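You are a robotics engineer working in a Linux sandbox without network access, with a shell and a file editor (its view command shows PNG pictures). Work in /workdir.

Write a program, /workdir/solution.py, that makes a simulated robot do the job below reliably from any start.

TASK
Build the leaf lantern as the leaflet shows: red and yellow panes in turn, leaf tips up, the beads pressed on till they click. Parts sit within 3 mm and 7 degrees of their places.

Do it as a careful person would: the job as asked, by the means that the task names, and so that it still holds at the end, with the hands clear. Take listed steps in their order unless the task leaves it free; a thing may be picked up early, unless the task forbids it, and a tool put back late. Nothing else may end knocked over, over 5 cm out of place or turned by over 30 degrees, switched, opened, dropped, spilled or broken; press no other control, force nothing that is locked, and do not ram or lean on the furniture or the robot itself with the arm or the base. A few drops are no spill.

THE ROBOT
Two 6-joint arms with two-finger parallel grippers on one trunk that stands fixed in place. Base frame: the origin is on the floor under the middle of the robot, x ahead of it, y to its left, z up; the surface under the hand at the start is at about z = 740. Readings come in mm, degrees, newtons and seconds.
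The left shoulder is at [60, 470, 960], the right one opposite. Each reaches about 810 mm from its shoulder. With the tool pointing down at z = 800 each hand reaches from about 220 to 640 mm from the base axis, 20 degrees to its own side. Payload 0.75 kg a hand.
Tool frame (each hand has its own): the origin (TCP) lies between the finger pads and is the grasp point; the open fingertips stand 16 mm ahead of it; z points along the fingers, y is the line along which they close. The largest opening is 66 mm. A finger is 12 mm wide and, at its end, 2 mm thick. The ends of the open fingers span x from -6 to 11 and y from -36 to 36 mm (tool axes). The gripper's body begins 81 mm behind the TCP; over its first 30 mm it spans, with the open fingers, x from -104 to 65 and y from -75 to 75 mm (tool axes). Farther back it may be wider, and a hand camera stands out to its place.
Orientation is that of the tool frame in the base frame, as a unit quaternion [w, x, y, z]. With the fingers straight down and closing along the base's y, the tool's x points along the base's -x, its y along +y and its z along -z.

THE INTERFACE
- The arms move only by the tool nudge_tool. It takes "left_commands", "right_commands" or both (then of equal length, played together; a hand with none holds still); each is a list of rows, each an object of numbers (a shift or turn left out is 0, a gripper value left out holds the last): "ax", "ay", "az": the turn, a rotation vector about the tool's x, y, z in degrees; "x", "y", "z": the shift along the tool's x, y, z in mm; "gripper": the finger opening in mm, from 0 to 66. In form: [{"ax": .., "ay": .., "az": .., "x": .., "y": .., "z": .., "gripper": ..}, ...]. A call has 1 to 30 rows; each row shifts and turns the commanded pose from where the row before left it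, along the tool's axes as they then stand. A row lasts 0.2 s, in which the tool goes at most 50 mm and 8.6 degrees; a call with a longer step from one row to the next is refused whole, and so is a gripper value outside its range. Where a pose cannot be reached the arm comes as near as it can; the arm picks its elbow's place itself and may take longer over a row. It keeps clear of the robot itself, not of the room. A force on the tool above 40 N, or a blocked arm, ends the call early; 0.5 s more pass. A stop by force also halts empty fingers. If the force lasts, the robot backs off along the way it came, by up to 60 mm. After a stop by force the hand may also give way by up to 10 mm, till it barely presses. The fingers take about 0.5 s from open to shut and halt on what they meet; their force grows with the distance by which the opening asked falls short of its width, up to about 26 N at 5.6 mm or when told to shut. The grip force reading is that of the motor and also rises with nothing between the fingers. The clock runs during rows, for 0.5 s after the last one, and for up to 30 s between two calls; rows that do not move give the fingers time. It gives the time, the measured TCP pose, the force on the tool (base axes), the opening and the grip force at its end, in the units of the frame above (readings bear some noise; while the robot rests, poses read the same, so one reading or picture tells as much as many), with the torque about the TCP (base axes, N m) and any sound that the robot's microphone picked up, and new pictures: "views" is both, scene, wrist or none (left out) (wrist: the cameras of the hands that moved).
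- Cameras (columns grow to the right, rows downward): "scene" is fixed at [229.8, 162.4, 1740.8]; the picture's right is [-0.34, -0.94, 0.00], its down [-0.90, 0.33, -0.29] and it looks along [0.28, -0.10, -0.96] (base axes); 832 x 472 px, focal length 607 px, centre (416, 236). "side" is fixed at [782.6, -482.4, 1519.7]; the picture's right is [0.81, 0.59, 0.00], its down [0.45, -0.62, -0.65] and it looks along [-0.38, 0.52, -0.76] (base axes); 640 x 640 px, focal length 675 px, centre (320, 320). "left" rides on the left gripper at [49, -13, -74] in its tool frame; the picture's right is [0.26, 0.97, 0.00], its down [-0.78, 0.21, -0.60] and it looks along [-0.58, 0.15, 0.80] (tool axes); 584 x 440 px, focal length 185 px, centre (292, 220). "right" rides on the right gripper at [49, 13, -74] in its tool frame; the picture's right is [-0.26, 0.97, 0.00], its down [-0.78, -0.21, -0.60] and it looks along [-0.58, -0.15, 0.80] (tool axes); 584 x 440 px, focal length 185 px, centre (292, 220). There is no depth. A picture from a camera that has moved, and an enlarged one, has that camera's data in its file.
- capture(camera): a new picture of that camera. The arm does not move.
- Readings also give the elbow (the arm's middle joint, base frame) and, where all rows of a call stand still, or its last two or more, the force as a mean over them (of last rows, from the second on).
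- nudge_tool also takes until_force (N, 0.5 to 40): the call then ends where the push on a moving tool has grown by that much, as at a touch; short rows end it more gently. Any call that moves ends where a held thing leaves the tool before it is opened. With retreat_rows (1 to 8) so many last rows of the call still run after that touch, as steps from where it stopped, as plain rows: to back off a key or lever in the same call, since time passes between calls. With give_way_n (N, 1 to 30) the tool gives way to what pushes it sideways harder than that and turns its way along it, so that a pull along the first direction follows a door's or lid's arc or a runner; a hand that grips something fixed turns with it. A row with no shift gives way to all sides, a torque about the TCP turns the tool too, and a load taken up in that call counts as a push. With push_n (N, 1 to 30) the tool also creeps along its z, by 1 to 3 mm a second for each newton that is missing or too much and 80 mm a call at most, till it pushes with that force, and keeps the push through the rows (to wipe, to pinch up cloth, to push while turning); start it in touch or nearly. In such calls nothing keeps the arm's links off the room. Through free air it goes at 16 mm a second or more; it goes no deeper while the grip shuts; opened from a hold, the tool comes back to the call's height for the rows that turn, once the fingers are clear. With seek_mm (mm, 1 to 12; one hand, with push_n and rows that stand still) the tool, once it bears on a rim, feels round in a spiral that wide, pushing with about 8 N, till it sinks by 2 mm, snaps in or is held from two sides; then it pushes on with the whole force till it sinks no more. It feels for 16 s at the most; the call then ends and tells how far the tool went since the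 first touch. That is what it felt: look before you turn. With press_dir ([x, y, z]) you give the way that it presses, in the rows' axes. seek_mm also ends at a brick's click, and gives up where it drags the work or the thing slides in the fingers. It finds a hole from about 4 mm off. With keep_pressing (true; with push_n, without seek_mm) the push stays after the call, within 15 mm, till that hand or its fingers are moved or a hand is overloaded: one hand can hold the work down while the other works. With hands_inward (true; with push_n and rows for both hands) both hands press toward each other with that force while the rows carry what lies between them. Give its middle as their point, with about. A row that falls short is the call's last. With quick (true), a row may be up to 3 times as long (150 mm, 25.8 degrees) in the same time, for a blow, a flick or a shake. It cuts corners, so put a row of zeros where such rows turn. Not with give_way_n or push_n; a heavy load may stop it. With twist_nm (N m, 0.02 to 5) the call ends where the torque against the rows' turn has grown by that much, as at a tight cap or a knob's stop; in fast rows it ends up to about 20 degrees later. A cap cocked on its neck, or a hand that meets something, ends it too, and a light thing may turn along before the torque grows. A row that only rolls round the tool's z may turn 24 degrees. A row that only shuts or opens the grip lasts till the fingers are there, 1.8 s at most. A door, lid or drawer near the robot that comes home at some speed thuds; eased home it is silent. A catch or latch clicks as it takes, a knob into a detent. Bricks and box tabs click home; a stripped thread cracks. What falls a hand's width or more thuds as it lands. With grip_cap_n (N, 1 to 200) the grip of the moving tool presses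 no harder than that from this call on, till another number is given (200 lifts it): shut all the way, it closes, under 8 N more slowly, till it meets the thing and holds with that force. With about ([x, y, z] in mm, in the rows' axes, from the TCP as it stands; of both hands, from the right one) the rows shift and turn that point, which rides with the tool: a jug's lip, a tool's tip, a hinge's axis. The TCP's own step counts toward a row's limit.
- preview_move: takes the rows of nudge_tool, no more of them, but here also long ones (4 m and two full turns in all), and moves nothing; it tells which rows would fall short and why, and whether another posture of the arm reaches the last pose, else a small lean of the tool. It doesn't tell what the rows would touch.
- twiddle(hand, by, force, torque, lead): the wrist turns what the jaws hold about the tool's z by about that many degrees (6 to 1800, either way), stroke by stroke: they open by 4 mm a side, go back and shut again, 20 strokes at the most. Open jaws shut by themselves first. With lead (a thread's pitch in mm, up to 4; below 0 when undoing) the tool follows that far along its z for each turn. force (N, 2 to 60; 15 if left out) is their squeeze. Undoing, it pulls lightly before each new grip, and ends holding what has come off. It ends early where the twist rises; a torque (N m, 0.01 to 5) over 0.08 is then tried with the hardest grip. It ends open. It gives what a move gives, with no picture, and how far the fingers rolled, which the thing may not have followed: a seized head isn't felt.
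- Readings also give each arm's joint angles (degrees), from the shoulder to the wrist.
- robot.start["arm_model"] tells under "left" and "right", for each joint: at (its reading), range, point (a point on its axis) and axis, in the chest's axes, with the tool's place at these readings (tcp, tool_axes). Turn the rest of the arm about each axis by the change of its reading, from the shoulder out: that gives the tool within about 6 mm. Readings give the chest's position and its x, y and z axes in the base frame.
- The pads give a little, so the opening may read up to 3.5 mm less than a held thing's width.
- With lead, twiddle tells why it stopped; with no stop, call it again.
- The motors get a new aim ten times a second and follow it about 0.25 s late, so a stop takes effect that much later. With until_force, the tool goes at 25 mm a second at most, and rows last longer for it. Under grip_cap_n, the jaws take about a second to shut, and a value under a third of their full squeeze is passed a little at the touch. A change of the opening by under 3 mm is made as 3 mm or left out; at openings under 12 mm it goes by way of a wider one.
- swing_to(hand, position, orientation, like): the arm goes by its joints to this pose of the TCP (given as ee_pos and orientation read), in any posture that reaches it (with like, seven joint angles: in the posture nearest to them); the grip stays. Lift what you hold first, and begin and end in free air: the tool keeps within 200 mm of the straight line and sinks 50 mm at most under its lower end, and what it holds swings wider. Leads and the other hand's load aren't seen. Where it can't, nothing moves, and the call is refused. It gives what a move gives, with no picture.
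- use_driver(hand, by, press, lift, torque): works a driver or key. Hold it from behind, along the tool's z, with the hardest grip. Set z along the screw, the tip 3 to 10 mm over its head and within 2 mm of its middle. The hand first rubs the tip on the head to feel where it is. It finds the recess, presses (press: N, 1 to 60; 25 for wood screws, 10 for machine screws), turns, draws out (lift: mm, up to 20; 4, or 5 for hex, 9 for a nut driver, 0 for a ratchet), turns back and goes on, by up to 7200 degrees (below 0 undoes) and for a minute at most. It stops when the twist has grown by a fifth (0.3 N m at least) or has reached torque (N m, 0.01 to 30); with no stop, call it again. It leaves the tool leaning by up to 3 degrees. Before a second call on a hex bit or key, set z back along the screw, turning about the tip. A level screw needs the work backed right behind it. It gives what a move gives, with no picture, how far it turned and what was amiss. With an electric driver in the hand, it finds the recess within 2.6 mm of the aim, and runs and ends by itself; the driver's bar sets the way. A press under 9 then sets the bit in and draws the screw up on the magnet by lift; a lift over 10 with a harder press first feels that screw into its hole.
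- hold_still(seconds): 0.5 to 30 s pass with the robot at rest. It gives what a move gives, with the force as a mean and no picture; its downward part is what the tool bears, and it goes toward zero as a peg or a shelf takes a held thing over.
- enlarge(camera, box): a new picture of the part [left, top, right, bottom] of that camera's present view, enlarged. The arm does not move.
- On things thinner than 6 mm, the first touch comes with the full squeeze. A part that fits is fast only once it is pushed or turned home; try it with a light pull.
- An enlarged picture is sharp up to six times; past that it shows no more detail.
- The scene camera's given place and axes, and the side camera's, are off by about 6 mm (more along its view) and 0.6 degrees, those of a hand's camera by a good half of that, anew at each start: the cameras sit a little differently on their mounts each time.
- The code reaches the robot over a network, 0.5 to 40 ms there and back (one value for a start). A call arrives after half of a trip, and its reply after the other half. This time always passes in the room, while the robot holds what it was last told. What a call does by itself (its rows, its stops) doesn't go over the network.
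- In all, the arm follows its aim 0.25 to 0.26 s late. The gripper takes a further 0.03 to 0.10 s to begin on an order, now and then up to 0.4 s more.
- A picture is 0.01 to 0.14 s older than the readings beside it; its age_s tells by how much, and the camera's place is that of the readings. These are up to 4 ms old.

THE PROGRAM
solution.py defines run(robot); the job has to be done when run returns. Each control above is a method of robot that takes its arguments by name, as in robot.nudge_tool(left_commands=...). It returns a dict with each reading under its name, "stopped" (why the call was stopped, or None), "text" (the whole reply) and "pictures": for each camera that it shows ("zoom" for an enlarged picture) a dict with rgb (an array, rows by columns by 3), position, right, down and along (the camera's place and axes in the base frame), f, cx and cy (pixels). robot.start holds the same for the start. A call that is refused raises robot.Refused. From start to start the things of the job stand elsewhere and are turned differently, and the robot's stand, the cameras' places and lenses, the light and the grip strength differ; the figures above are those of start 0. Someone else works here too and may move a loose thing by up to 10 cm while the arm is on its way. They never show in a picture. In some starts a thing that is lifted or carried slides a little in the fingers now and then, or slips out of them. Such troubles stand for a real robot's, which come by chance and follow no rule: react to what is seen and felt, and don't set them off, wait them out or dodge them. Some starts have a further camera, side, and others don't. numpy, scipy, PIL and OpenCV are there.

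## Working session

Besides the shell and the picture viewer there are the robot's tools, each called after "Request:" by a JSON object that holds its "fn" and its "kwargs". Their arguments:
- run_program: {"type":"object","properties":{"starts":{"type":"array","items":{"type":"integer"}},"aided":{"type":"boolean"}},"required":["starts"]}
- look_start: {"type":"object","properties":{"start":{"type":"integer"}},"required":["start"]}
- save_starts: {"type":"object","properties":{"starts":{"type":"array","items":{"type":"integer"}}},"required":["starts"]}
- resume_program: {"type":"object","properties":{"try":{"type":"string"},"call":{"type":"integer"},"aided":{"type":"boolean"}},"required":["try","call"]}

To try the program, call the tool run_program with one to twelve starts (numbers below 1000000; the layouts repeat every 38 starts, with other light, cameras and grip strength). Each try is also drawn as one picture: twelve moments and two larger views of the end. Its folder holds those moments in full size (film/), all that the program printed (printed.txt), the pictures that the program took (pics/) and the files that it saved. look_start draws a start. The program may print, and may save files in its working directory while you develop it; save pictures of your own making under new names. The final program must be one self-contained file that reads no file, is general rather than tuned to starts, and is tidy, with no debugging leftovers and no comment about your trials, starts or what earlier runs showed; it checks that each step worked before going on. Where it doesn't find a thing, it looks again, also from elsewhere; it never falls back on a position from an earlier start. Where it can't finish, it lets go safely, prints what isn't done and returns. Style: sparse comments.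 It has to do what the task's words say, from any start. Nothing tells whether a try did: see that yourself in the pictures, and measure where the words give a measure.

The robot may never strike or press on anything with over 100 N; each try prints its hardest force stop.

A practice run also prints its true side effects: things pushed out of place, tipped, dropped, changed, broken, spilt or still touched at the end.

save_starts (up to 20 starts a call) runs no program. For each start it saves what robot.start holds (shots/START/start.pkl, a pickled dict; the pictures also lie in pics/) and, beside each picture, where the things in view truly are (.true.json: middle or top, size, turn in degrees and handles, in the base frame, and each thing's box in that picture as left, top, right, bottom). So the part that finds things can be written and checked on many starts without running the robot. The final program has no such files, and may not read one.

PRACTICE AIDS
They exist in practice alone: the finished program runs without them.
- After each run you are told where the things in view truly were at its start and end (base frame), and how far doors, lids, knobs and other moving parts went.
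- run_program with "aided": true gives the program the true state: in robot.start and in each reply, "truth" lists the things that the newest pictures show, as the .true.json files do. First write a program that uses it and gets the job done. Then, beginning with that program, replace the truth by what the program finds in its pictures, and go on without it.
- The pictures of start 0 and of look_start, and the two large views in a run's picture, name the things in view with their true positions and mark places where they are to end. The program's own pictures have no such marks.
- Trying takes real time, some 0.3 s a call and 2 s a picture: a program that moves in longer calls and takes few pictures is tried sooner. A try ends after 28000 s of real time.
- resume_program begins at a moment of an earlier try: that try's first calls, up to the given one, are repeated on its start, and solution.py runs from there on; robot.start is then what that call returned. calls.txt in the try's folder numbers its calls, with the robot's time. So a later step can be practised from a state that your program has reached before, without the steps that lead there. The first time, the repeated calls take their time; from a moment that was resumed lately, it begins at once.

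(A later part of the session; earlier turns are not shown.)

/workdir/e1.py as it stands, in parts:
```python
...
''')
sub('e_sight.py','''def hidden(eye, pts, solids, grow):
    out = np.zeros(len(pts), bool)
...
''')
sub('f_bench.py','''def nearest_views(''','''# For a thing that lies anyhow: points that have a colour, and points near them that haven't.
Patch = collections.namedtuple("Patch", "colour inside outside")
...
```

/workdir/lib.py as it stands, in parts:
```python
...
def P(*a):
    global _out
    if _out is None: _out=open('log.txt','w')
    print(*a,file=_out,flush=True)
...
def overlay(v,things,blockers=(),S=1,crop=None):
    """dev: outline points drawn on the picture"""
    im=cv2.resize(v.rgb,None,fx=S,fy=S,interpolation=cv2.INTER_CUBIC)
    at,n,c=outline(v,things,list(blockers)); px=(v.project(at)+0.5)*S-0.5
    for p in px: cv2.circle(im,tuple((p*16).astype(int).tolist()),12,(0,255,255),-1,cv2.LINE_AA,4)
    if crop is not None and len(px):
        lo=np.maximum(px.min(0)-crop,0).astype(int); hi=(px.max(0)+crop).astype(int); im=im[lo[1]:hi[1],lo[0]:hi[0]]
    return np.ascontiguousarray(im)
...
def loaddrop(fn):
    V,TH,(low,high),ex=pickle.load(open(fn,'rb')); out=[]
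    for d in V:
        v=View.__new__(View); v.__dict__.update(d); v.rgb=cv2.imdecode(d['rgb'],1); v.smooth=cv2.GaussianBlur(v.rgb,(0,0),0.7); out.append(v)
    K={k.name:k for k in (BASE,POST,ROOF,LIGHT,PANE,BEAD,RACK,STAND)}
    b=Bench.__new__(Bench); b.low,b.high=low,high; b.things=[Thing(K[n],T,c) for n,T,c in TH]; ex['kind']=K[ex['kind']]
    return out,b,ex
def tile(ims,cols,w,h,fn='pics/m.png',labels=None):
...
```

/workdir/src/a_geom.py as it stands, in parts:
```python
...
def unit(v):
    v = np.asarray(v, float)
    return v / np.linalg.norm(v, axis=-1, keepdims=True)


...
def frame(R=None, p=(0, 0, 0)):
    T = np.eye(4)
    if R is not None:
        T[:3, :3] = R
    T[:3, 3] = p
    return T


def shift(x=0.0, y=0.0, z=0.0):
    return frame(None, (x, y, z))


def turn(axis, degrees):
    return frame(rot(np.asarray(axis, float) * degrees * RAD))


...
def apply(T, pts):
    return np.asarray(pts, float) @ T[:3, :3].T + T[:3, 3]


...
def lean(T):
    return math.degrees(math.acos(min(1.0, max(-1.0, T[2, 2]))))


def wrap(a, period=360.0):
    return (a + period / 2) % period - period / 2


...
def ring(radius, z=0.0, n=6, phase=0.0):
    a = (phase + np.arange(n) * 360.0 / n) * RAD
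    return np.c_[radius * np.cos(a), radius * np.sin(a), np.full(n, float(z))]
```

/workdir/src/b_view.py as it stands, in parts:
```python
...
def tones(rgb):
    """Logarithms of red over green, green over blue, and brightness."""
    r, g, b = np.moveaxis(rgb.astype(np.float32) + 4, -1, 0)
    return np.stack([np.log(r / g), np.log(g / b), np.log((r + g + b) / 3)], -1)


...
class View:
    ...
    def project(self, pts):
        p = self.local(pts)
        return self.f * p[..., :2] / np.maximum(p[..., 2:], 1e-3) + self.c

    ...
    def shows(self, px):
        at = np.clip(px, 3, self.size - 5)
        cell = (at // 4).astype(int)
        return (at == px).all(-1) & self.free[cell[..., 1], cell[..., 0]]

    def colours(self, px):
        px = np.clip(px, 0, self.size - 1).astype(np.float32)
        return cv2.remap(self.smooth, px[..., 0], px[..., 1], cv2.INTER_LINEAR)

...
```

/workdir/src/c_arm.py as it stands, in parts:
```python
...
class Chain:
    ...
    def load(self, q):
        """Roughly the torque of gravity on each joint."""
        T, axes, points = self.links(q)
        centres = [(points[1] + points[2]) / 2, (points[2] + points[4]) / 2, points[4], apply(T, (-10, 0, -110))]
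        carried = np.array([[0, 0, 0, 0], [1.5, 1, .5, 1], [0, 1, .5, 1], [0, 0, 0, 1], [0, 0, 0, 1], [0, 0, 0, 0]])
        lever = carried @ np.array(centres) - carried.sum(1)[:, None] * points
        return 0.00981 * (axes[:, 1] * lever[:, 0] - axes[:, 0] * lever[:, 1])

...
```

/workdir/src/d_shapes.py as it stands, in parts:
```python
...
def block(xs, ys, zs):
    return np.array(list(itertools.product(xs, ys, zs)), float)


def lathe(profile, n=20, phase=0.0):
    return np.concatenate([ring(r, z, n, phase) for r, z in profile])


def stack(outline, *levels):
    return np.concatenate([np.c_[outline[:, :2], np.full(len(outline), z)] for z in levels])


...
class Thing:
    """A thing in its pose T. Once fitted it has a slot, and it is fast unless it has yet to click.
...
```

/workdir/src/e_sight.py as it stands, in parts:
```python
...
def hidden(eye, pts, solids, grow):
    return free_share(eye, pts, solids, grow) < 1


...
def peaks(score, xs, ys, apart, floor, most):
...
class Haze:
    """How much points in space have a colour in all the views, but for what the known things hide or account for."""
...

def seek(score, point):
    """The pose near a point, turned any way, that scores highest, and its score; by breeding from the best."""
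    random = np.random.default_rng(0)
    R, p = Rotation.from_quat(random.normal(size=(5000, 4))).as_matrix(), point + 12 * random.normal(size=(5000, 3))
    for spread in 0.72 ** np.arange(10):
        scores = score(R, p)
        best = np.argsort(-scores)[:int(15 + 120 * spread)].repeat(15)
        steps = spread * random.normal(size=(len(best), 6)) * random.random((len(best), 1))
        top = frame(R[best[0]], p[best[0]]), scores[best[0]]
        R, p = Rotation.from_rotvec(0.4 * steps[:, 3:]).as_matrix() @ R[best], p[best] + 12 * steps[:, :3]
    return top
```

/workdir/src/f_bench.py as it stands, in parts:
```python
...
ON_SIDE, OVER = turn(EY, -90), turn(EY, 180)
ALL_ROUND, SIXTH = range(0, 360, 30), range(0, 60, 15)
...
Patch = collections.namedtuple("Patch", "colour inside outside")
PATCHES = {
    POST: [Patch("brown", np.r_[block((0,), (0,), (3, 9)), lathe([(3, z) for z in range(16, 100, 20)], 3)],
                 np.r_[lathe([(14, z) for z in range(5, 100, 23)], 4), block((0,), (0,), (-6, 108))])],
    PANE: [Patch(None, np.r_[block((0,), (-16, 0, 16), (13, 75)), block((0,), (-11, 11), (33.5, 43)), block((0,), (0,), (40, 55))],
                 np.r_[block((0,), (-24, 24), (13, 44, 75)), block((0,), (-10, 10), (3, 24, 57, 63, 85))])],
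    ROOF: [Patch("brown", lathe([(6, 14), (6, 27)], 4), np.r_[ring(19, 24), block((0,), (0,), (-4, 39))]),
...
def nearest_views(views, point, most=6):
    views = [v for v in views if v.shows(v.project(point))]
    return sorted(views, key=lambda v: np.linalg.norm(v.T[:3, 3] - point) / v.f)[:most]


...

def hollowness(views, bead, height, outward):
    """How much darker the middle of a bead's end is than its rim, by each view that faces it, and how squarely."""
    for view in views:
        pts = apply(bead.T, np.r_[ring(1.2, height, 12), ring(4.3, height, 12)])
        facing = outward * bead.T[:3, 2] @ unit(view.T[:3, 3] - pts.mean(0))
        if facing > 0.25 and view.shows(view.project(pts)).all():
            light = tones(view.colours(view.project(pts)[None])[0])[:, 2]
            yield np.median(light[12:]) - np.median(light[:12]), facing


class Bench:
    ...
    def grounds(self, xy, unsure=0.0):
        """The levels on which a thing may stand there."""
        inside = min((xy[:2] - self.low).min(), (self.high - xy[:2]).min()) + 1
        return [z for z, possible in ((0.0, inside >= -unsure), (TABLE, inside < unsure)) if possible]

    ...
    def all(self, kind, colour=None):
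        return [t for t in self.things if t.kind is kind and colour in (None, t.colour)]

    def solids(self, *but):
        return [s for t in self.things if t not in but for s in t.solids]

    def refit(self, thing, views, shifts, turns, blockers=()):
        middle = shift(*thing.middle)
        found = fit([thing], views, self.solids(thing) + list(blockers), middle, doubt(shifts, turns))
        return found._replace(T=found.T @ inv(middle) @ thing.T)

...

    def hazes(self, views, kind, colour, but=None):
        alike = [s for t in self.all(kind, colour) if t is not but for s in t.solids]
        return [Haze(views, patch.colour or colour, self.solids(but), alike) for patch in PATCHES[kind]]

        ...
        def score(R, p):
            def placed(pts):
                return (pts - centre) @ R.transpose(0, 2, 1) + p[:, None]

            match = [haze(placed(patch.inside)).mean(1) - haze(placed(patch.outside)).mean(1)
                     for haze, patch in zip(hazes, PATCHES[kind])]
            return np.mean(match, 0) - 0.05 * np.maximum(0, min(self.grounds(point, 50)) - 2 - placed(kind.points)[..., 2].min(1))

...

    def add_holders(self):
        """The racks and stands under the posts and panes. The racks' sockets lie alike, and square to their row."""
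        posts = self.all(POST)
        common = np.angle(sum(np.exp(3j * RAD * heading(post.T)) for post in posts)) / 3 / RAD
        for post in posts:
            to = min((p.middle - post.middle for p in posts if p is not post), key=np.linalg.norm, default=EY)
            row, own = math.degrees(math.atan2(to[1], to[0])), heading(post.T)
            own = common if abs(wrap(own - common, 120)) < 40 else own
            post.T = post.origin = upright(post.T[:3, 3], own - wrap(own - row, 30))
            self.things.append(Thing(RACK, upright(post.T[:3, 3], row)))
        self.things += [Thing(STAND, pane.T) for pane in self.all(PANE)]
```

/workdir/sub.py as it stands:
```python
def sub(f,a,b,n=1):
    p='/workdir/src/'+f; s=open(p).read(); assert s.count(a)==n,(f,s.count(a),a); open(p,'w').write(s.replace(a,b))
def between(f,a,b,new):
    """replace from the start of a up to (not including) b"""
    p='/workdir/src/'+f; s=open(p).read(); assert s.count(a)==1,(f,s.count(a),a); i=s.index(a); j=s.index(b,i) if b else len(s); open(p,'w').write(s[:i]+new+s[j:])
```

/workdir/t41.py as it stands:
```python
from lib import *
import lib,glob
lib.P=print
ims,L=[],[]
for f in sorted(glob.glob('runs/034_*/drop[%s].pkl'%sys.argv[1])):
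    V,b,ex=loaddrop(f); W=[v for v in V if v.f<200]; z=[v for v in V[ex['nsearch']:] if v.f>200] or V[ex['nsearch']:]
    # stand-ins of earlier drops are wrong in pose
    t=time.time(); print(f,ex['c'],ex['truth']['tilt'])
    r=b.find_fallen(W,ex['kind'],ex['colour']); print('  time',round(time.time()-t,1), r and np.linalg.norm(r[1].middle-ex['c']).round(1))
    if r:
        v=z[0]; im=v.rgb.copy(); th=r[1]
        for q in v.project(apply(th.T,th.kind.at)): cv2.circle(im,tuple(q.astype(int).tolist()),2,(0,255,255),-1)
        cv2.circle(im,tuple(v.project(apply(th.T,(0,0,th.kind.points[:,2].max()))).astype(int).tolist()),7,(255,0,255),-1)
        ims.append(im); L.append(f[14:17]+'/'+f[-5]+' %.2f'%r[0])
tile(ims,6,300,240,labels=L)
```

View /workdir/pics/m.png

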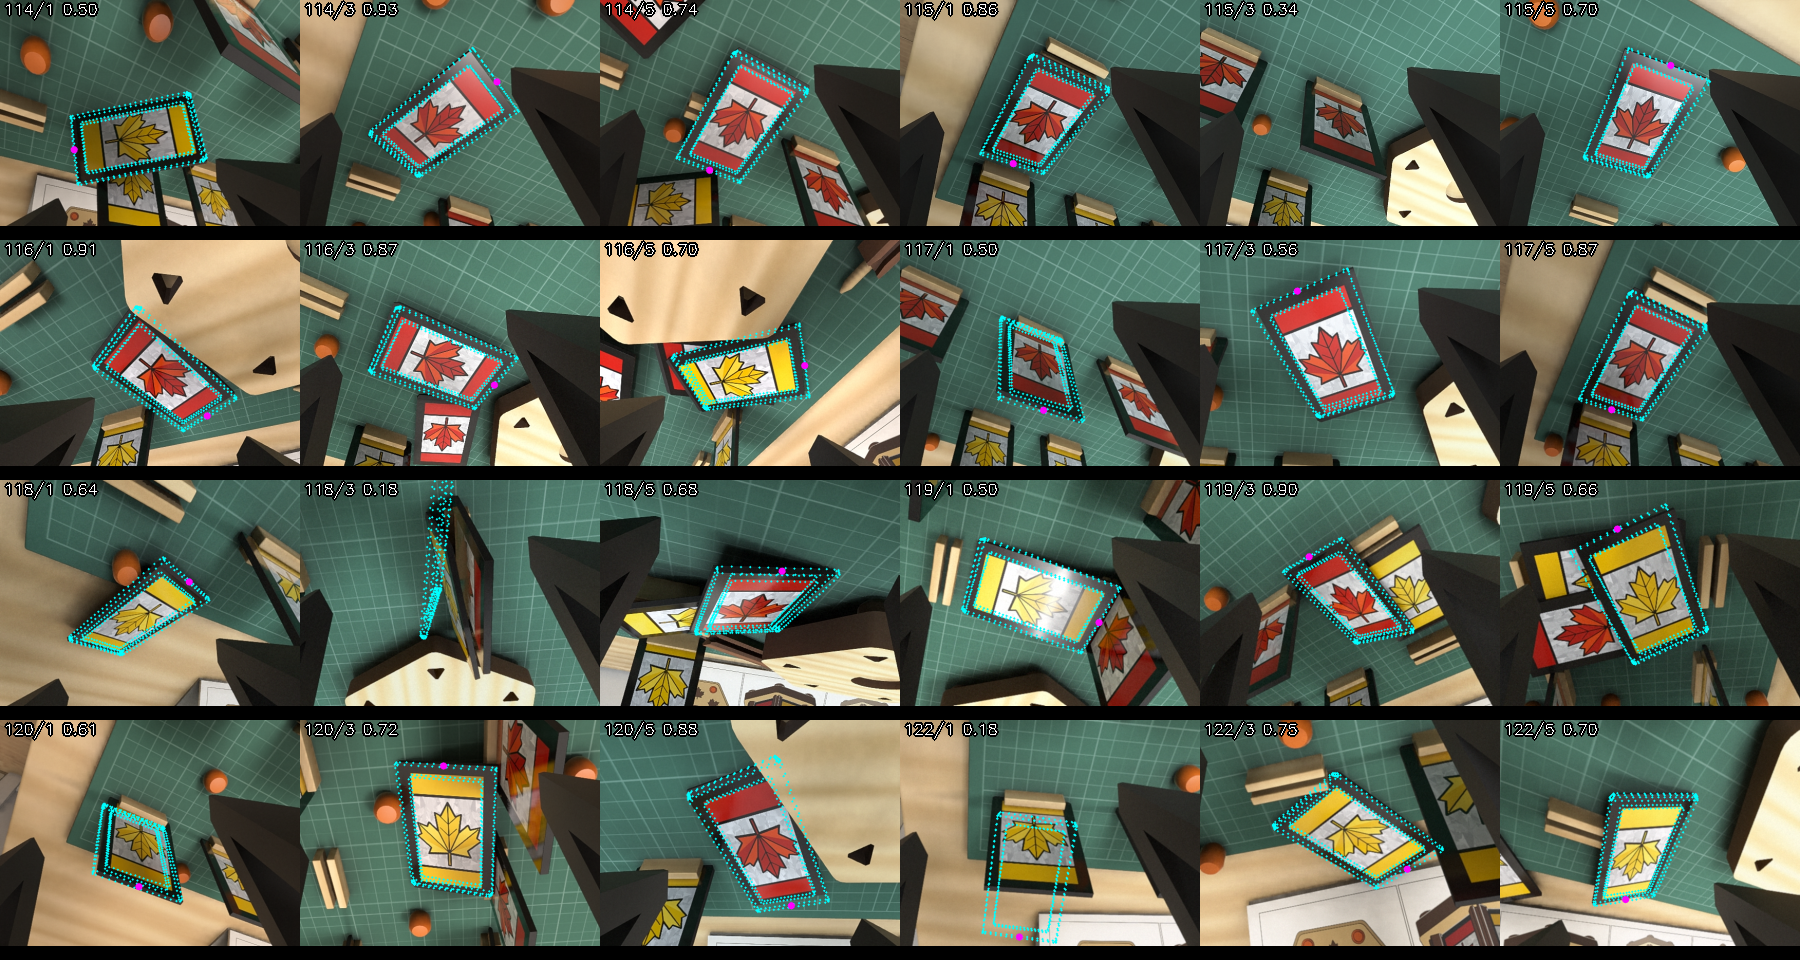

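```bash
cd /workdir && python3 t41.py 024 2>&1 | cut -c1-150 | awk '/^runs/{n=0} {n++; if(n<=4 || /time/) print}'
```

```text
runs/034_start114/drop0.pkl [547.25 410.2   59.  ] 0
   fallen [548. 409.  72.] 0.52 [545.94 410.67  62.83] 1 0.85
   fallen [703. -41.  27.] 0.28 [709.06 -46.33  48.83] 41 0.5
   fallen [388. 349. 107.] 0.27 [370.79 359.06 103.6 ] 73 0.38
  time 2.1 4.1
runs/034_start114/drop2.pkl [630.25 147.2    8.  ] 90
   fallen [628. 119.   7.] 0.53 [626.55 147.88  12.45] 85 0.92
   fallen [643. 169.  -8.] 0.5 [627.74 164.52  12.79] 90 0.92
   fallen [643. 144.  -8.] 0.47 [627.37 143.97  10.11] 90 0.92
  time 2.0 4.8
runs/034_start114/drop4.pkl [577.25 197.2    8.  ] 90
   fallen [638. 109.  -8.] 0.57 [627.23 142.99  10.72] 89 0.71
   fallen [563. 224.   7.] 0.55 [577.81 196.3   14.04] 95 0.84
   fallen [583. 189.   7.] 0.51 [568.61 212.72  14.23] 92 0.83
  time 2.3 6.1
runs/034_start115/drop0.pkl [508.25 359.2   22.  ] 90
   fallen [537. 371.  22.] 0.52 [510.86 359.35  22.41] 86 0.75
   fallen [512. 361.  22.] 0.49 [510.24 357.67  23.7 ] 86 0.76
   fallen [477. 346.  22.] 0.47 [510.08 358.84  21.47] 86 0.76
  time 2.0 3.0
runs/034_start115/drop2.pkl [492.25 340.2   30.  ] 63
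   fallen [477. 351.  27.] 0.58 [489.24 343.56  33.87] 62 0.68
   fallen [512. 321.  17.] 0.5 [495.71 335.99  23.6 ] 69 0.69
   fallen [542. 381.  22.] 0.44 [527.65 354.48  43.98] 43 0.57
  time 2.1 8.4
runs/034_start115/drop4.pkl [525.25 130.2   75.  ] 0
   fallen [527. 131.  42.] 0.57 [525.15 130.94  68.22] 176 0.81
   fallen [512. 321.  12.] 0.55 [485.36 337.63  16.19] 78 0.52
   fallen [542. 376.  27.] 0.48 [538.35 354.36  51.37] 50 0.59
  time 3.2 6.8
runs/034_start116/drop0.pkl [575.25 190.2    8.  ] 90
   fallen [572. 167.   7.] 0.52 [577.43 184.66   1.86] 86 0.81
   fallen [582. 222.   7.] 0.49 [576.49 185.32   6.98] 88 0.78
   fallen [577. 192.   7.] 0.49 [576.53 185.33   4.77] 85 0.81
  time 1.9 6.0
runs/034_start116/drop2.pkl [560.25 430.2   60.  ] 0
   fallen [562. 432.  32.] 0.54 [560.69 430.93  65.26] 3 0.79
   fallen [572. 162.   7.] 0.52 [575.3  197.2   11.34] 89 0.52
   fallen [587. 217.  -8.] 0.44 [556.88 189.9   36.93] 52 0.57
  time 1.4 5.3
runs/034_start116/drop4.pkl [548.25 256.2    8.  ] 90
   fallen [567. 157.   7.] 0.53 [578.07 190.29   9.96] 92 0.56
   fallen [582. 212.   2.] 0.48 [579.5  188.63   7.31] 88 0.59
   fallen [557. 227.   7.] 0.36 [543.14 265.46  11.84] 89 0.58
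  time 2.9 4.4
runs/034_start117/drop0.pkl [504.25 256.2    8.  ] 90
   fallen [507. 232.   7.] 0.41 [505.72 239.25  12.16] 84 0.65
   fallen [507. 257.   7.] 0.32 [508.4  254.93   7.51] 91 0.78
   fallen [677. -43.  57.] 0.32 [676.26 -39.54  55.22] 30 0.53
  time 2.5 4.4
runs/034_start117/drop2.pkl [560.25 280.2   60.  ] 0
   fallen [562. 282.  27.] 0.57 [559.4  277.58  64.91] 1 0.78
   fallen [507. 227.   7.] 0.42 [500.94 235.57  23.31] 102 0.48
   fallen [502. 287.  -8.] 0.39 [504.51 251.47  11.7 ] 85 0.54
  time 2.1 5.6
runs/034_start118/drop0.pkl [558.25 187.2    8.  ] 90
   fallen [557. 156.   7.] 0.47 [555.34 199.33   9.63] 91 0.8
   fallen [557. 221.   7.] 0.42 [554.83 181.53  11.08] 91 0.81
   fallen [557. 181.   7.] 0.42 [553.57 182.85  11.67] 91 0.81
  time 2.0 7.4
runs/034_start118/drop2.pkl [567.25 352.2   73.  ] 0
   fallen [567. 351. 102.] 0.5 [565.76 355.32  76.5 ] 1 0.79
   fallen [557. 226.   7.] 0.42 [549.59 188.24  20.37] 73 0.43
   fallen [557. 151.  12.] 0.35 [532.7  170.14  36.93] 56 0.41
  time 1.7 4.9
runs/034_start118/drop4.pkl [535.25  20.2    8.  ] 90
   fallen [557. 156.   7.] 0.45 [548.57 185.69  20.17] 72 0.44
   fallen [557. 216.   7.] 0.42 [551.64 184.07  16.42] 81 0.51
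   fallen [517.  -9.   7.] 0.4 [536.49  14.51   7.4 ] 89 0.76
  time 2.4 6.8
runs/034_start119/drop0.pkl [551.25 275.2   61.  ] 11
   fallen [557. 277.  27.] 0.53 [554.26 276.38  55.43] 166 0.83
   fallen [677. -68.  17.] 0.3 [695.13 -68.73  24.75] 122 0.57
   fallen [677. -43.  22.] 0.26 [690.18 -35.61  45.32] 117 0.55
  time 1.9 6.4
runs/034_start119/drop2.pkl [501.25 113.2    8.  ] 90
   fallen [232. 197.  32.] 0.49 [230.05 187.56  36.31] 57 0.53
   fallen [477.  97.   7.] 0.44 [509.03 121.19  11.31] 86 0.63
   fallen [532. 132.   2.] 0.4 [500.25 115.02  10.97] 94 0.67
  time 1.6 3.6
runs/034_start119/drop4.pkl [480.25 280.2   60.  ] 0
   fallen [482. 282.  27.] 0.55 [476.27 279.26  65.39] 4 0.79
   fallen [472.  92.   7.] 0.41 [494.19 111.5   10.66] 88 0.47
   fallen [532. 132.   7.] 0.39 [557.36 151.32   8.85] 89 0.34
  time 1.8 6.8
runs/034_start120/drop0.pkl [560.25 430.2   60.  ] 0
   fallen [562. 432.  27.] 0.56 [559.44 431.78  65.09] 1 0.78
   fallen [247. 132.  42.] 0.29 [252.2  133.62  41.43] 32 0.35
   fallen [457.  17.  47.] 0.24 [460.59  16.3   65.99] 24 0.51
  time 2.6 5.4
runs/034_start120/drop2.pkl [426.25 403.2   18.  ] 95
   fallen [402. 392.  12.] 0.48 [431.74 408.86  18.54] 79 0.73
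   fallen [457. 417.  22.] 0.48 [423.55 404.98  20.61] 94 0.76
   fallen [432. 407.  17.] 0.45 [423.25 402.11  17.47] 94 0.75
  time 1.7 4.2
runs/034_start120/drop4.pkl [592.25 238.2    8.  ] 90
   fallen [597. 212.   7.] 0.53 [594.1  238.94   6.02] 87 0.83
   fallen [587. 272.   7.] 0.5 [589.66 239.21  13.17] 88 0.84
   fallen [592. 237.   7.] 0.49 [591.49 252.2    5.55] 94 0.82
  time 2.4 5.9
runs/034_start122/drop0.pkl [603.25 358.2    8.  ] 90
   fallen [633. 367.   2.] 0.52 [593.15 355.05   1.23] 91 0.61
   fallen [568. 357.   2.] 0.48 [589.49 355.81   4.86] 94 0.6
   fallen [593. 357.  -3.] 0.44 [610.08 358.52   2.26] 84 0.63
  time 1.9 8.9
runs/034_start122/drop2.pkl [610.25 280.2   60.  ] 0
   fallen [608. 282.  92.] 0.54 [609.32 281.6   70.65] 7 0.74
   fallen [638. 367.   7.] 0.49 [603.18 356.28   5.76] 89 0.52
   fallen [573. 352.   7.] 0.46 [585.72 354.71   8.25] 94 0.61
  time 2.3 10.8
runs/034_start122/drop4.pkl [578.25  99.2    8.  ] 90
   fallen [548. 117.   7.] 0.5 [560.43 106.77  10.78] 92 0.71
   fallen [573. 102.   7.] 0.43 [574.16  96.09   9.47] 88 0.7
   fallen [563. 352.   7.] 0.42 [559.03 342.97  15.95] 68 0.62
  time 2.0 19.6
```

```bash
cd /workdir && cat > e2.py <<'E'
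from sub import *
between('e_sight.py','def seek(score, point):',None,'''def seek(score, point):
    """The pose near a point, turned any way, that scores highest; by breeding from the best, with slides and flips."""
    random = np.random.default_rng(0)
    R, p = Rotation.from_quat(random.normal(size=(4000, 4))).as_matrix(), point + 12 * random.normal(size=(4000, 3))
    for spread in 0.77 ** np.arange(12):
        best = np.argsort(-score(R, p))[:int(15 + 100 * spread)].repeat(15)
        R, p, chance = R[best], p[best], random.random((len(best), 1))
        top, steps = frame(R[0], p[0]), spread * chance * random.normal(size=(len(best), 6))
        p = p + 12 * steps[:, :3] + R[:, :, 2] * np.resize([0, 0, 31, 0, 0, -31, 0, 5, 0, -5, 0], len(best))[:, None]
        R = Rotation.from_rotvec(0.4 * steps[:, 3:]).as_matrix() @ R
        R[1::7] *= (1, -1, -1)
    return top
''')
sub('f_bench.py','''    POST: [Patch("brown", np.r_[block((0,), (0,), (3, 9)), lathe([(3, z) for z in range(16, 100, 20)], 3)],
                 np.r_[lathe([(14, z) for z in range(5, 100, 23)], 4), block((0,), (0,), (-6, 108))])],
''','''    POST: [Patch("brown", np.r_[block((0,), (0,), (2, 6, 96, 100)), lathe([(4, z) for z in range(16, 100, 26)], 3)],
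                 np.r_[lathe([(14, z) for z in range(5, 100, 30)], 4), block((0,), (0,), (-12, -8, -4, 106, 110, 114))])],
''')
between('f_bench.py','    def hazes(','    def add_holders','''    def hazes(self, views, thing):
        alike = [s for t in self.all(thing.kind, thing.colour) if t is not thing for s in t.solids]
        return [Haze(views, patch.colour or thing.colour, self.solids(thing), alike) for patch in PATCHES[thing.kind]]

    def pose_fallen(self, thing, views, point):
        """Fit a thing that lies anyhow near a point. Tells the share of its outline that shows, and how its colours match."""
        kind, hazes, floor = thing.kind, self.hazes(views, thing), min(self.grounds(point, 50)) - 2
        levels = PATCHES[kind][0].inside[:, 2]
        centred = shift(z=-(levels.min() + levels.max()) / 2)

        def match(R, p):
            def placed(pts):
                return apply(centred, pts) @ R.transpose(0, 2, 1) + p[:, None]

            contrasts = [haze(placed(patch.inside)).mean(1) - haze(placed(patch.outside)).mean(1)
                         for haze, patch in zip(hazes, PATCHES[kind])]
            return np.mean(contrasts, 0) - 0.05 * np.maximum(0, floor - placed(kind.points)[..., 2].min(1))

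        def refined(T, shifts, turns):
            thing.T = T
            found = self.refit(thing, views, (shifts,) * 3, (turns,) * 3)
            T = found.T @ inv(centred)
            return found.share, match(T[None, :3, :3], T[None, :3, 3])[0], found.T

        rough, spins = seek(match, point), {ROOF: SIXTH, POST: (0, 30)}.get(kind, [0])
        best = max((refined(rough @ flip @ turn(EZ, spin) @ centred, 3, 4) for flip in (np.eye(4), OVER) for spin in spins),
                   key=lambda f: f[0] + f[1])
        thing.T = best[2]
        if kind is POST:
            thing.T = thing.T @ turn(EZ, groove_roll(views, thing)[0])
        ends = [refined(T, 1.5, 2) for T in (thing.T, thing.T @ inv(centred) @ OVER @ centred)[:1 + (kind is PANE)]]
        share, matched, thing.T = max(ends, key=lambda f: f[1])
        P('   ends', np.round([e[:2] for e in ends], 2).ravel())  # dev
        return share, matched

    def find_fallen(self, views, kind, colour):
        """A thing of a kind, not known yet, that lies anyhow and anywhere; None if the views show none."""
        thing, zs = Thing(kind, np.eye(4), colour), np.arange(TABLE + 1, 150, 5.0)
        xs, ys = (np.arange(a - 70, b + 70, 5.0) for a, b in zip(self.low, self.high))
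        volume = ndimage.gaussian_filter(self.hazes(views, thing)[0](np.stack(np.meshgrid(xs, ys, zs, indexing="ij"), -1)), 1.2)
        volume -= ndimage.gaussian_filter(volume, 4)
        for x, y, value in peaks(volume.max(2), xs, ys, 25, 0.05, 10):
            point = np.array([x, y, zs[volume[xs == x][0, ys == y].argmax()]])
            share, matched = self.pose_fallen(thing, nearest_views(views, point), point)
            P('   fallen', point, round(value, 2), thing.middle, round(lean(thing.T)), round(share, 2), round(matched, 2))  # dev
            if share > 0.3 and matched > 0.3 and share + matched > 0.85:
                thing.origin, thing.sure = thing.T, False
                self.things.append(thing)
                return thing

''')
sub('f_bench.py','''def hollowness(''','''def groove_roll(views, post, blockers=()):
    """How far a post is turned about its axis from its pose, by the dark grooves in its sides; and how clear they are."""
    pts, total = apply(post.T, [ring(8.2, z, 72) for z in range(18, 100, 5)]), np.zeros(72)
    for view in views:
        eye, px = view.T[:3, 3], view.project(pts)
        shown = view.shows(px) & ~hidden(eye, pts.reshape(-1, 3), blockers, 1).reshape(-1, 72)
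        shown &= (unit(eye - pts) * (ring(1, 0, 72) @ post.T[:3, :3].T)).sum(-1) > 0.4
        light = tones(view.colours(px))[..., 2]
        dark = np.clip(np.minimum(np.roll(light, 5, 1), np.roll(light, -5, 1)) - light - 0.1, 0, 1)
        total += (dark * shown).mean(0)
    wave = total @ np.exp(15j * RAD * np.arange(72))
    return wrap(np.angle(wave) / 3 / RAD - 60, 120), abs(wave)


def hollowness(''')
E
python3 e2.py && cat > t41.py <<'E'
from lib import *
import lib,glob
lib.P=print
ims,L=[],[]
for f in sorted(glob.glob('runs/034_*/drop[%s].pkl'%sys.argv[1])):
    V,b,ex=loaddrop(f); W=[v for v in V if v.f<200]; C=V[ex['nsearch']:]; z=[v for v in C if v.f>200] or C
    # stand-ins of earlier drops become their found poses
    cache=pickle.load(open('fallen.pkl','rb')) if os.path.exists('fallen.pkl') else {}
    for (g,n),(kn,T,c) in cache.items():
        if g==f[:17] and n<int(f[-5]):
            for t in b.things:
                if t.kind.name==kn and np.linalg.norm(t.middle-c)<0.1: t.T=T
    t=time.time(); print(f,ex['c'],ex['truth']['tilt'])
    th=b.find_fallen(W,ex['kind'],ex['colour']); print('  time',round(time.time()-t,1), th and np.linalg.norm(th.middle-ex['c']).round(1))
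    v=z[0]; im=v.rgb.copy(); r=(0,0)
    if th:
        r=b.pose_fallen(th,z,th.middle); print('  close',np.round(r,2),th.middle-ex['c'],round(lean(th.T)),'roll',np.round(groove_roll(z,th),2) if th.kind is POST else '', 'x-axis up %.0f'%math.degrees(math.atan2(th.T[2,1],th.T[2,0])))
        cache[f[:17],int(f[-5])]=th.kind.name,th.T,ex['c']; pickle.dump(cache,open('fallen.pkl','wb'))
        im=overlay(v,[th],b.solids(th))
        if th.kind is POST:
            for a in (60,180,300):
                if (th.T@turn(EZ,a))[:3,0]@unit(v.T[:3,3]-th.middle)>0.2:
                  for q in v.project(apply(th.T@turn(EZ,a),[(8,0,k) for k in range(20,100,12)])): cv2.circle(im,tuple(q.astype(int).tolist()),3,(255,255,0),-1)
        cv2.circle(im,tuple(v.project(apply(th.T,(0,0,th.kind.points[:,2].max()))).astype(int).tolist()),7,(255,0,255),-1)
    ims.append(im); L.append(f[14:17]+'/'+f[-5]+' %.2f %.2f'%r)
tile(ims,6,330,260,labels=L,fn='pics/m%s.png'%sys.argv[1])
E
rm -f fallen.pkl; python3 t41.py 024 2>&1 | cut -c1-150 | grep -v ends
```

```text
runs/034_start114/drop0.pkl [547.25 410.2   59.  ] 0
   fallen [548. 409.  72.] 0.52 [546.87 409.88  59.45] 0 0.7 0.63
  time 0.9 0.7
  close [0.72 0.62] [-0.49 -0.2   0.51] 0 roll [1.17 8.44] x-axis up -77
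runs/034_start114/drop2.pkl [630.25 147.2    8.  ] 90
   fallen [628. 119.   7.] 0.53 [630.39 146.4    8.  ] 90 0.84 0.65
  time 1.3 0.8
  close [0.84 0.5 ] [-0.27 -0.41  1.28] 90 roll [-2.9   5.64] x-axis up -126
runs/034_start114/drop4.pkl [577.25 197.2    8.  ] 90
   fallen [563. 224.   7.] 0.55 [577.83 197.53   8.22] 90 0.89 0.65
  time 1.5 0.7
  close [0.94 0.69] [ 0.74 -0.01  0.04] 90 roll [0.23 7.44] x-axis up 60
runs/034_start115/drop0.pkl [508.25 359.2   22.  ] 90
   fallen [537. 371.  22.] 0.52 [508.18 358.9   21.98] 90 0.74 0.61
  time 2.0 0.3
  close [0.71 0.71] [ 0.04 -0.13  0.09] 90 roll [-0.89  8.24] x-axis up -59
runs/034_start115/drop2.pkl [492.25 340.2   30.  ] 63
   fallen [507. 326.  22.] 0.53 [491.76 340.36  29.63] 63 0.72 0.45
  time 1.8 0.6
  close [0.41 0.23] [ 7.24 -6.34 -5.34] 117 roll [0.54 3.73] x-axis up -14
runs/034_start115/drop4.pkl [525.25 130.2   75.  ] 0
   fallen [527. 131.  42.] 0.57 [524.78 130.33  72.32] 180 0.79 0.75
  time 1.7 2.7
  close [0.83 0.63] [-0.34  0.1  -2.51] 180 roll [-0.77  8.3 ] x-axis up -164
runs/034_start116/drop0.pkl [575.25 190.2    8.  ] 90
   fallen [572. 167.   7.] 0.52 [575.56 190.     7.67] 90 0.77 0.64
  time 3.0 0.5
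  close [0.93 0.66] [0.29 0.2  0.14] 90 roll [-1.7  8.6] x-axis up -61
runs/034_start116/drop2.pkl [560.25 430.2   60.  ] 0
   fallen [562. 432.  32.] 0.54 [560.71 430.54  56.8 ] 180 0.79 0.72
  time 2.3 3.2
  close [0.78 0.7 ] [ 0.3   0.29 -2.44] 180 roll [-0.9   7.77] x-axis up -49
runs/034_start116/drop4.pkl [548.25 256.2    8.  ] 90
   fallen [557. 227.   7.] 0.43 [548.68 255.64   8.12] 90 0.76 0.38
  time 3.0 0.7
  close [0.83 0.42] [ 0.38 -0.72  0.13] 90 roll [0.68 6.48] x-axis up 119
runs/034_start117/drop0.pkl [504.25 256.2    8.  ] 90
   fallen [507. 232.   7.] 0.41 [504.1  256.23   8.03] 90 0.79 0.51
  time 2.3 0.2
  close [0.71 0.44] [-0.35  0.67  0.5 ] 90 roll [-0.5  4.9] x-axis up -120
runs/034_start117/drop2.pkl [560.25 280.2   60.  ] 0
   fallen [562. 282.  27.] 0.57 [559.76 279.92  57.27] 180 0.79 0.73
  time 2.0 2.8
  close [0.77 0.62] [-0.48 -0.39 -3.76] 180 roll [-0.58 10.48] x-axis up -24
runs/034_start118/drop0.pkl [558.25 187.2    8.  ] 90
   fallen [557. 156.   7.] 0.47 [558.6  186.51   7.65] 89 0.83 0.45
  time 1.8 0.9
  close [0.88 0.57] [ 0.27 -0.75 -0.09] 90 roll [-0.4   5.26] x-axis up 120
runs/034_start118/drop2.pkl [567.25 352.2   73.  ] 0
   fallen [567. 351. 102.] 0.51 [567.42 351.52  73.31] 0 0.63 0.65
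  time 1.3 0.8
  close [0.65 0.66] [ 0.12 -0.67  0.69] 0 roll [2.09 7.64] x-axis up 99
runs/034_start118/drop4.pkl [535.25  20.2    8.  ] 90
   fallen [517.  -9.   7.] 0.4 [534.5   19.41   7.68] 89 0.68 0.6
  time 2.2 1.1
  close [0.2  0.38] [-5.55 19.78 20.17] 64 roll [-0.3   3.86] x-axis up 118
runs/034_start119/drop0.pkl [551.25 275.2   61.  ] 11
   fallen [557. 277.  27.] 0.53 [552.62 275.6   55.38] 169 0.78 0.71
  time 2.0 5.8
  close [0.8 0.7] [ 0.78 -0.09 -2.37] 169 roll [0.34 6.69] x-axis up 179
runs/034_start119/drop2.pkl [501.25 113.2    8.  ] 90
   fallen [232. 197.  32.] 0.49 [232.19 173.67  22.44] 78 0.3 0.28
   fallen [477.  97.   7.] 0.44 [500.66 112.9    8.36] 89 0.73 0.32
  time 3.2 0.8
  close [0.74 0.26] [-0.59 -0.21  0.19] 90 roll [-1.52  4.97] x-axis up -119
runs/034_start119/drop4.pkl [480.25 280.2   60.  ] 0
   fallen [482. 282.  27.] 0.55 [480.38 280.18  57.23] 180 0.78 0.74
  time 2.5 2.8
  close [0.67 0.53] [0.05 0.09 0.41] 0 roll [ 1.43 10.03] x-axis up -130
runs/034_start120/drop0.pkl [560.25 430.2   60.  ] 0
   fallen [562. 432.  27.] 0.56 [560.29 430.68  53.72] 180 0.82 0.68
  time 1.5 6.3
  close [0.77 0.69] [ 0.    0.44 -2.5 ] 180 roll [0.23 7.25] x-axis up -61
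runs/034_start120/drop2.pkl [426.25 403.2   18.  ] 95
   fallen [402. 392.  12.] 0.48 [425.87 403.02  17.58] 95 0.66 0.62
  time 2.5 0.6
  close [0.73 0.63] [-0.38 -0.35  0.04] 95 roll [-0.91  6.95] x-axis up 178
runs/034_start120/drop4.pkl [592.25 238.2    8.  ] 90
   fallen [597. 212.   7.] 0.53 [592.55 238.31   7.82] 90 0.74 0.66
  time 2.5 0.4
  close [0.9  0.58] [0.29 0.05 0.07] 90 roll [-1.35  9.18] x-axis up 180
runs/034_start122/drop0.pkl [603.25 358.2    8.  ] 90
   fallen [633. 367.   2.] 0.52 [603.31 358.67   8.47] 90 0.69 0.51
  time 1.8 0.7
  close [0.74 0.48] [0.19 0.48 0.11] 90 roll [-1.05  5.7 ] x-axis up -2
runs/034_start122/drop2.pkl [610.25 280.2   60.  ] 0
   fallen [608. 282.  92.] 0.54 [610.3  280.3   57.23] 180 0.74 0.69
  time 1.2 2.8
  close [0.79 0.68] [-0.06  0.24 -2.39] 180 roll [-0.07  6.4 ] x-axis up -152
runs/034_start122/drop4.pkl [578.25  99.2    8.  ] 90
   fallen [548. 117.   7.] 0.5 [578.02  98.94   8.1 ] 89 0.84 0.6
  time 1.6 0.4
  close [0.81 0.47] [-0.06 -0.5   0.08] 90 roll [2.69 4.5 ] x-axis up -0
```

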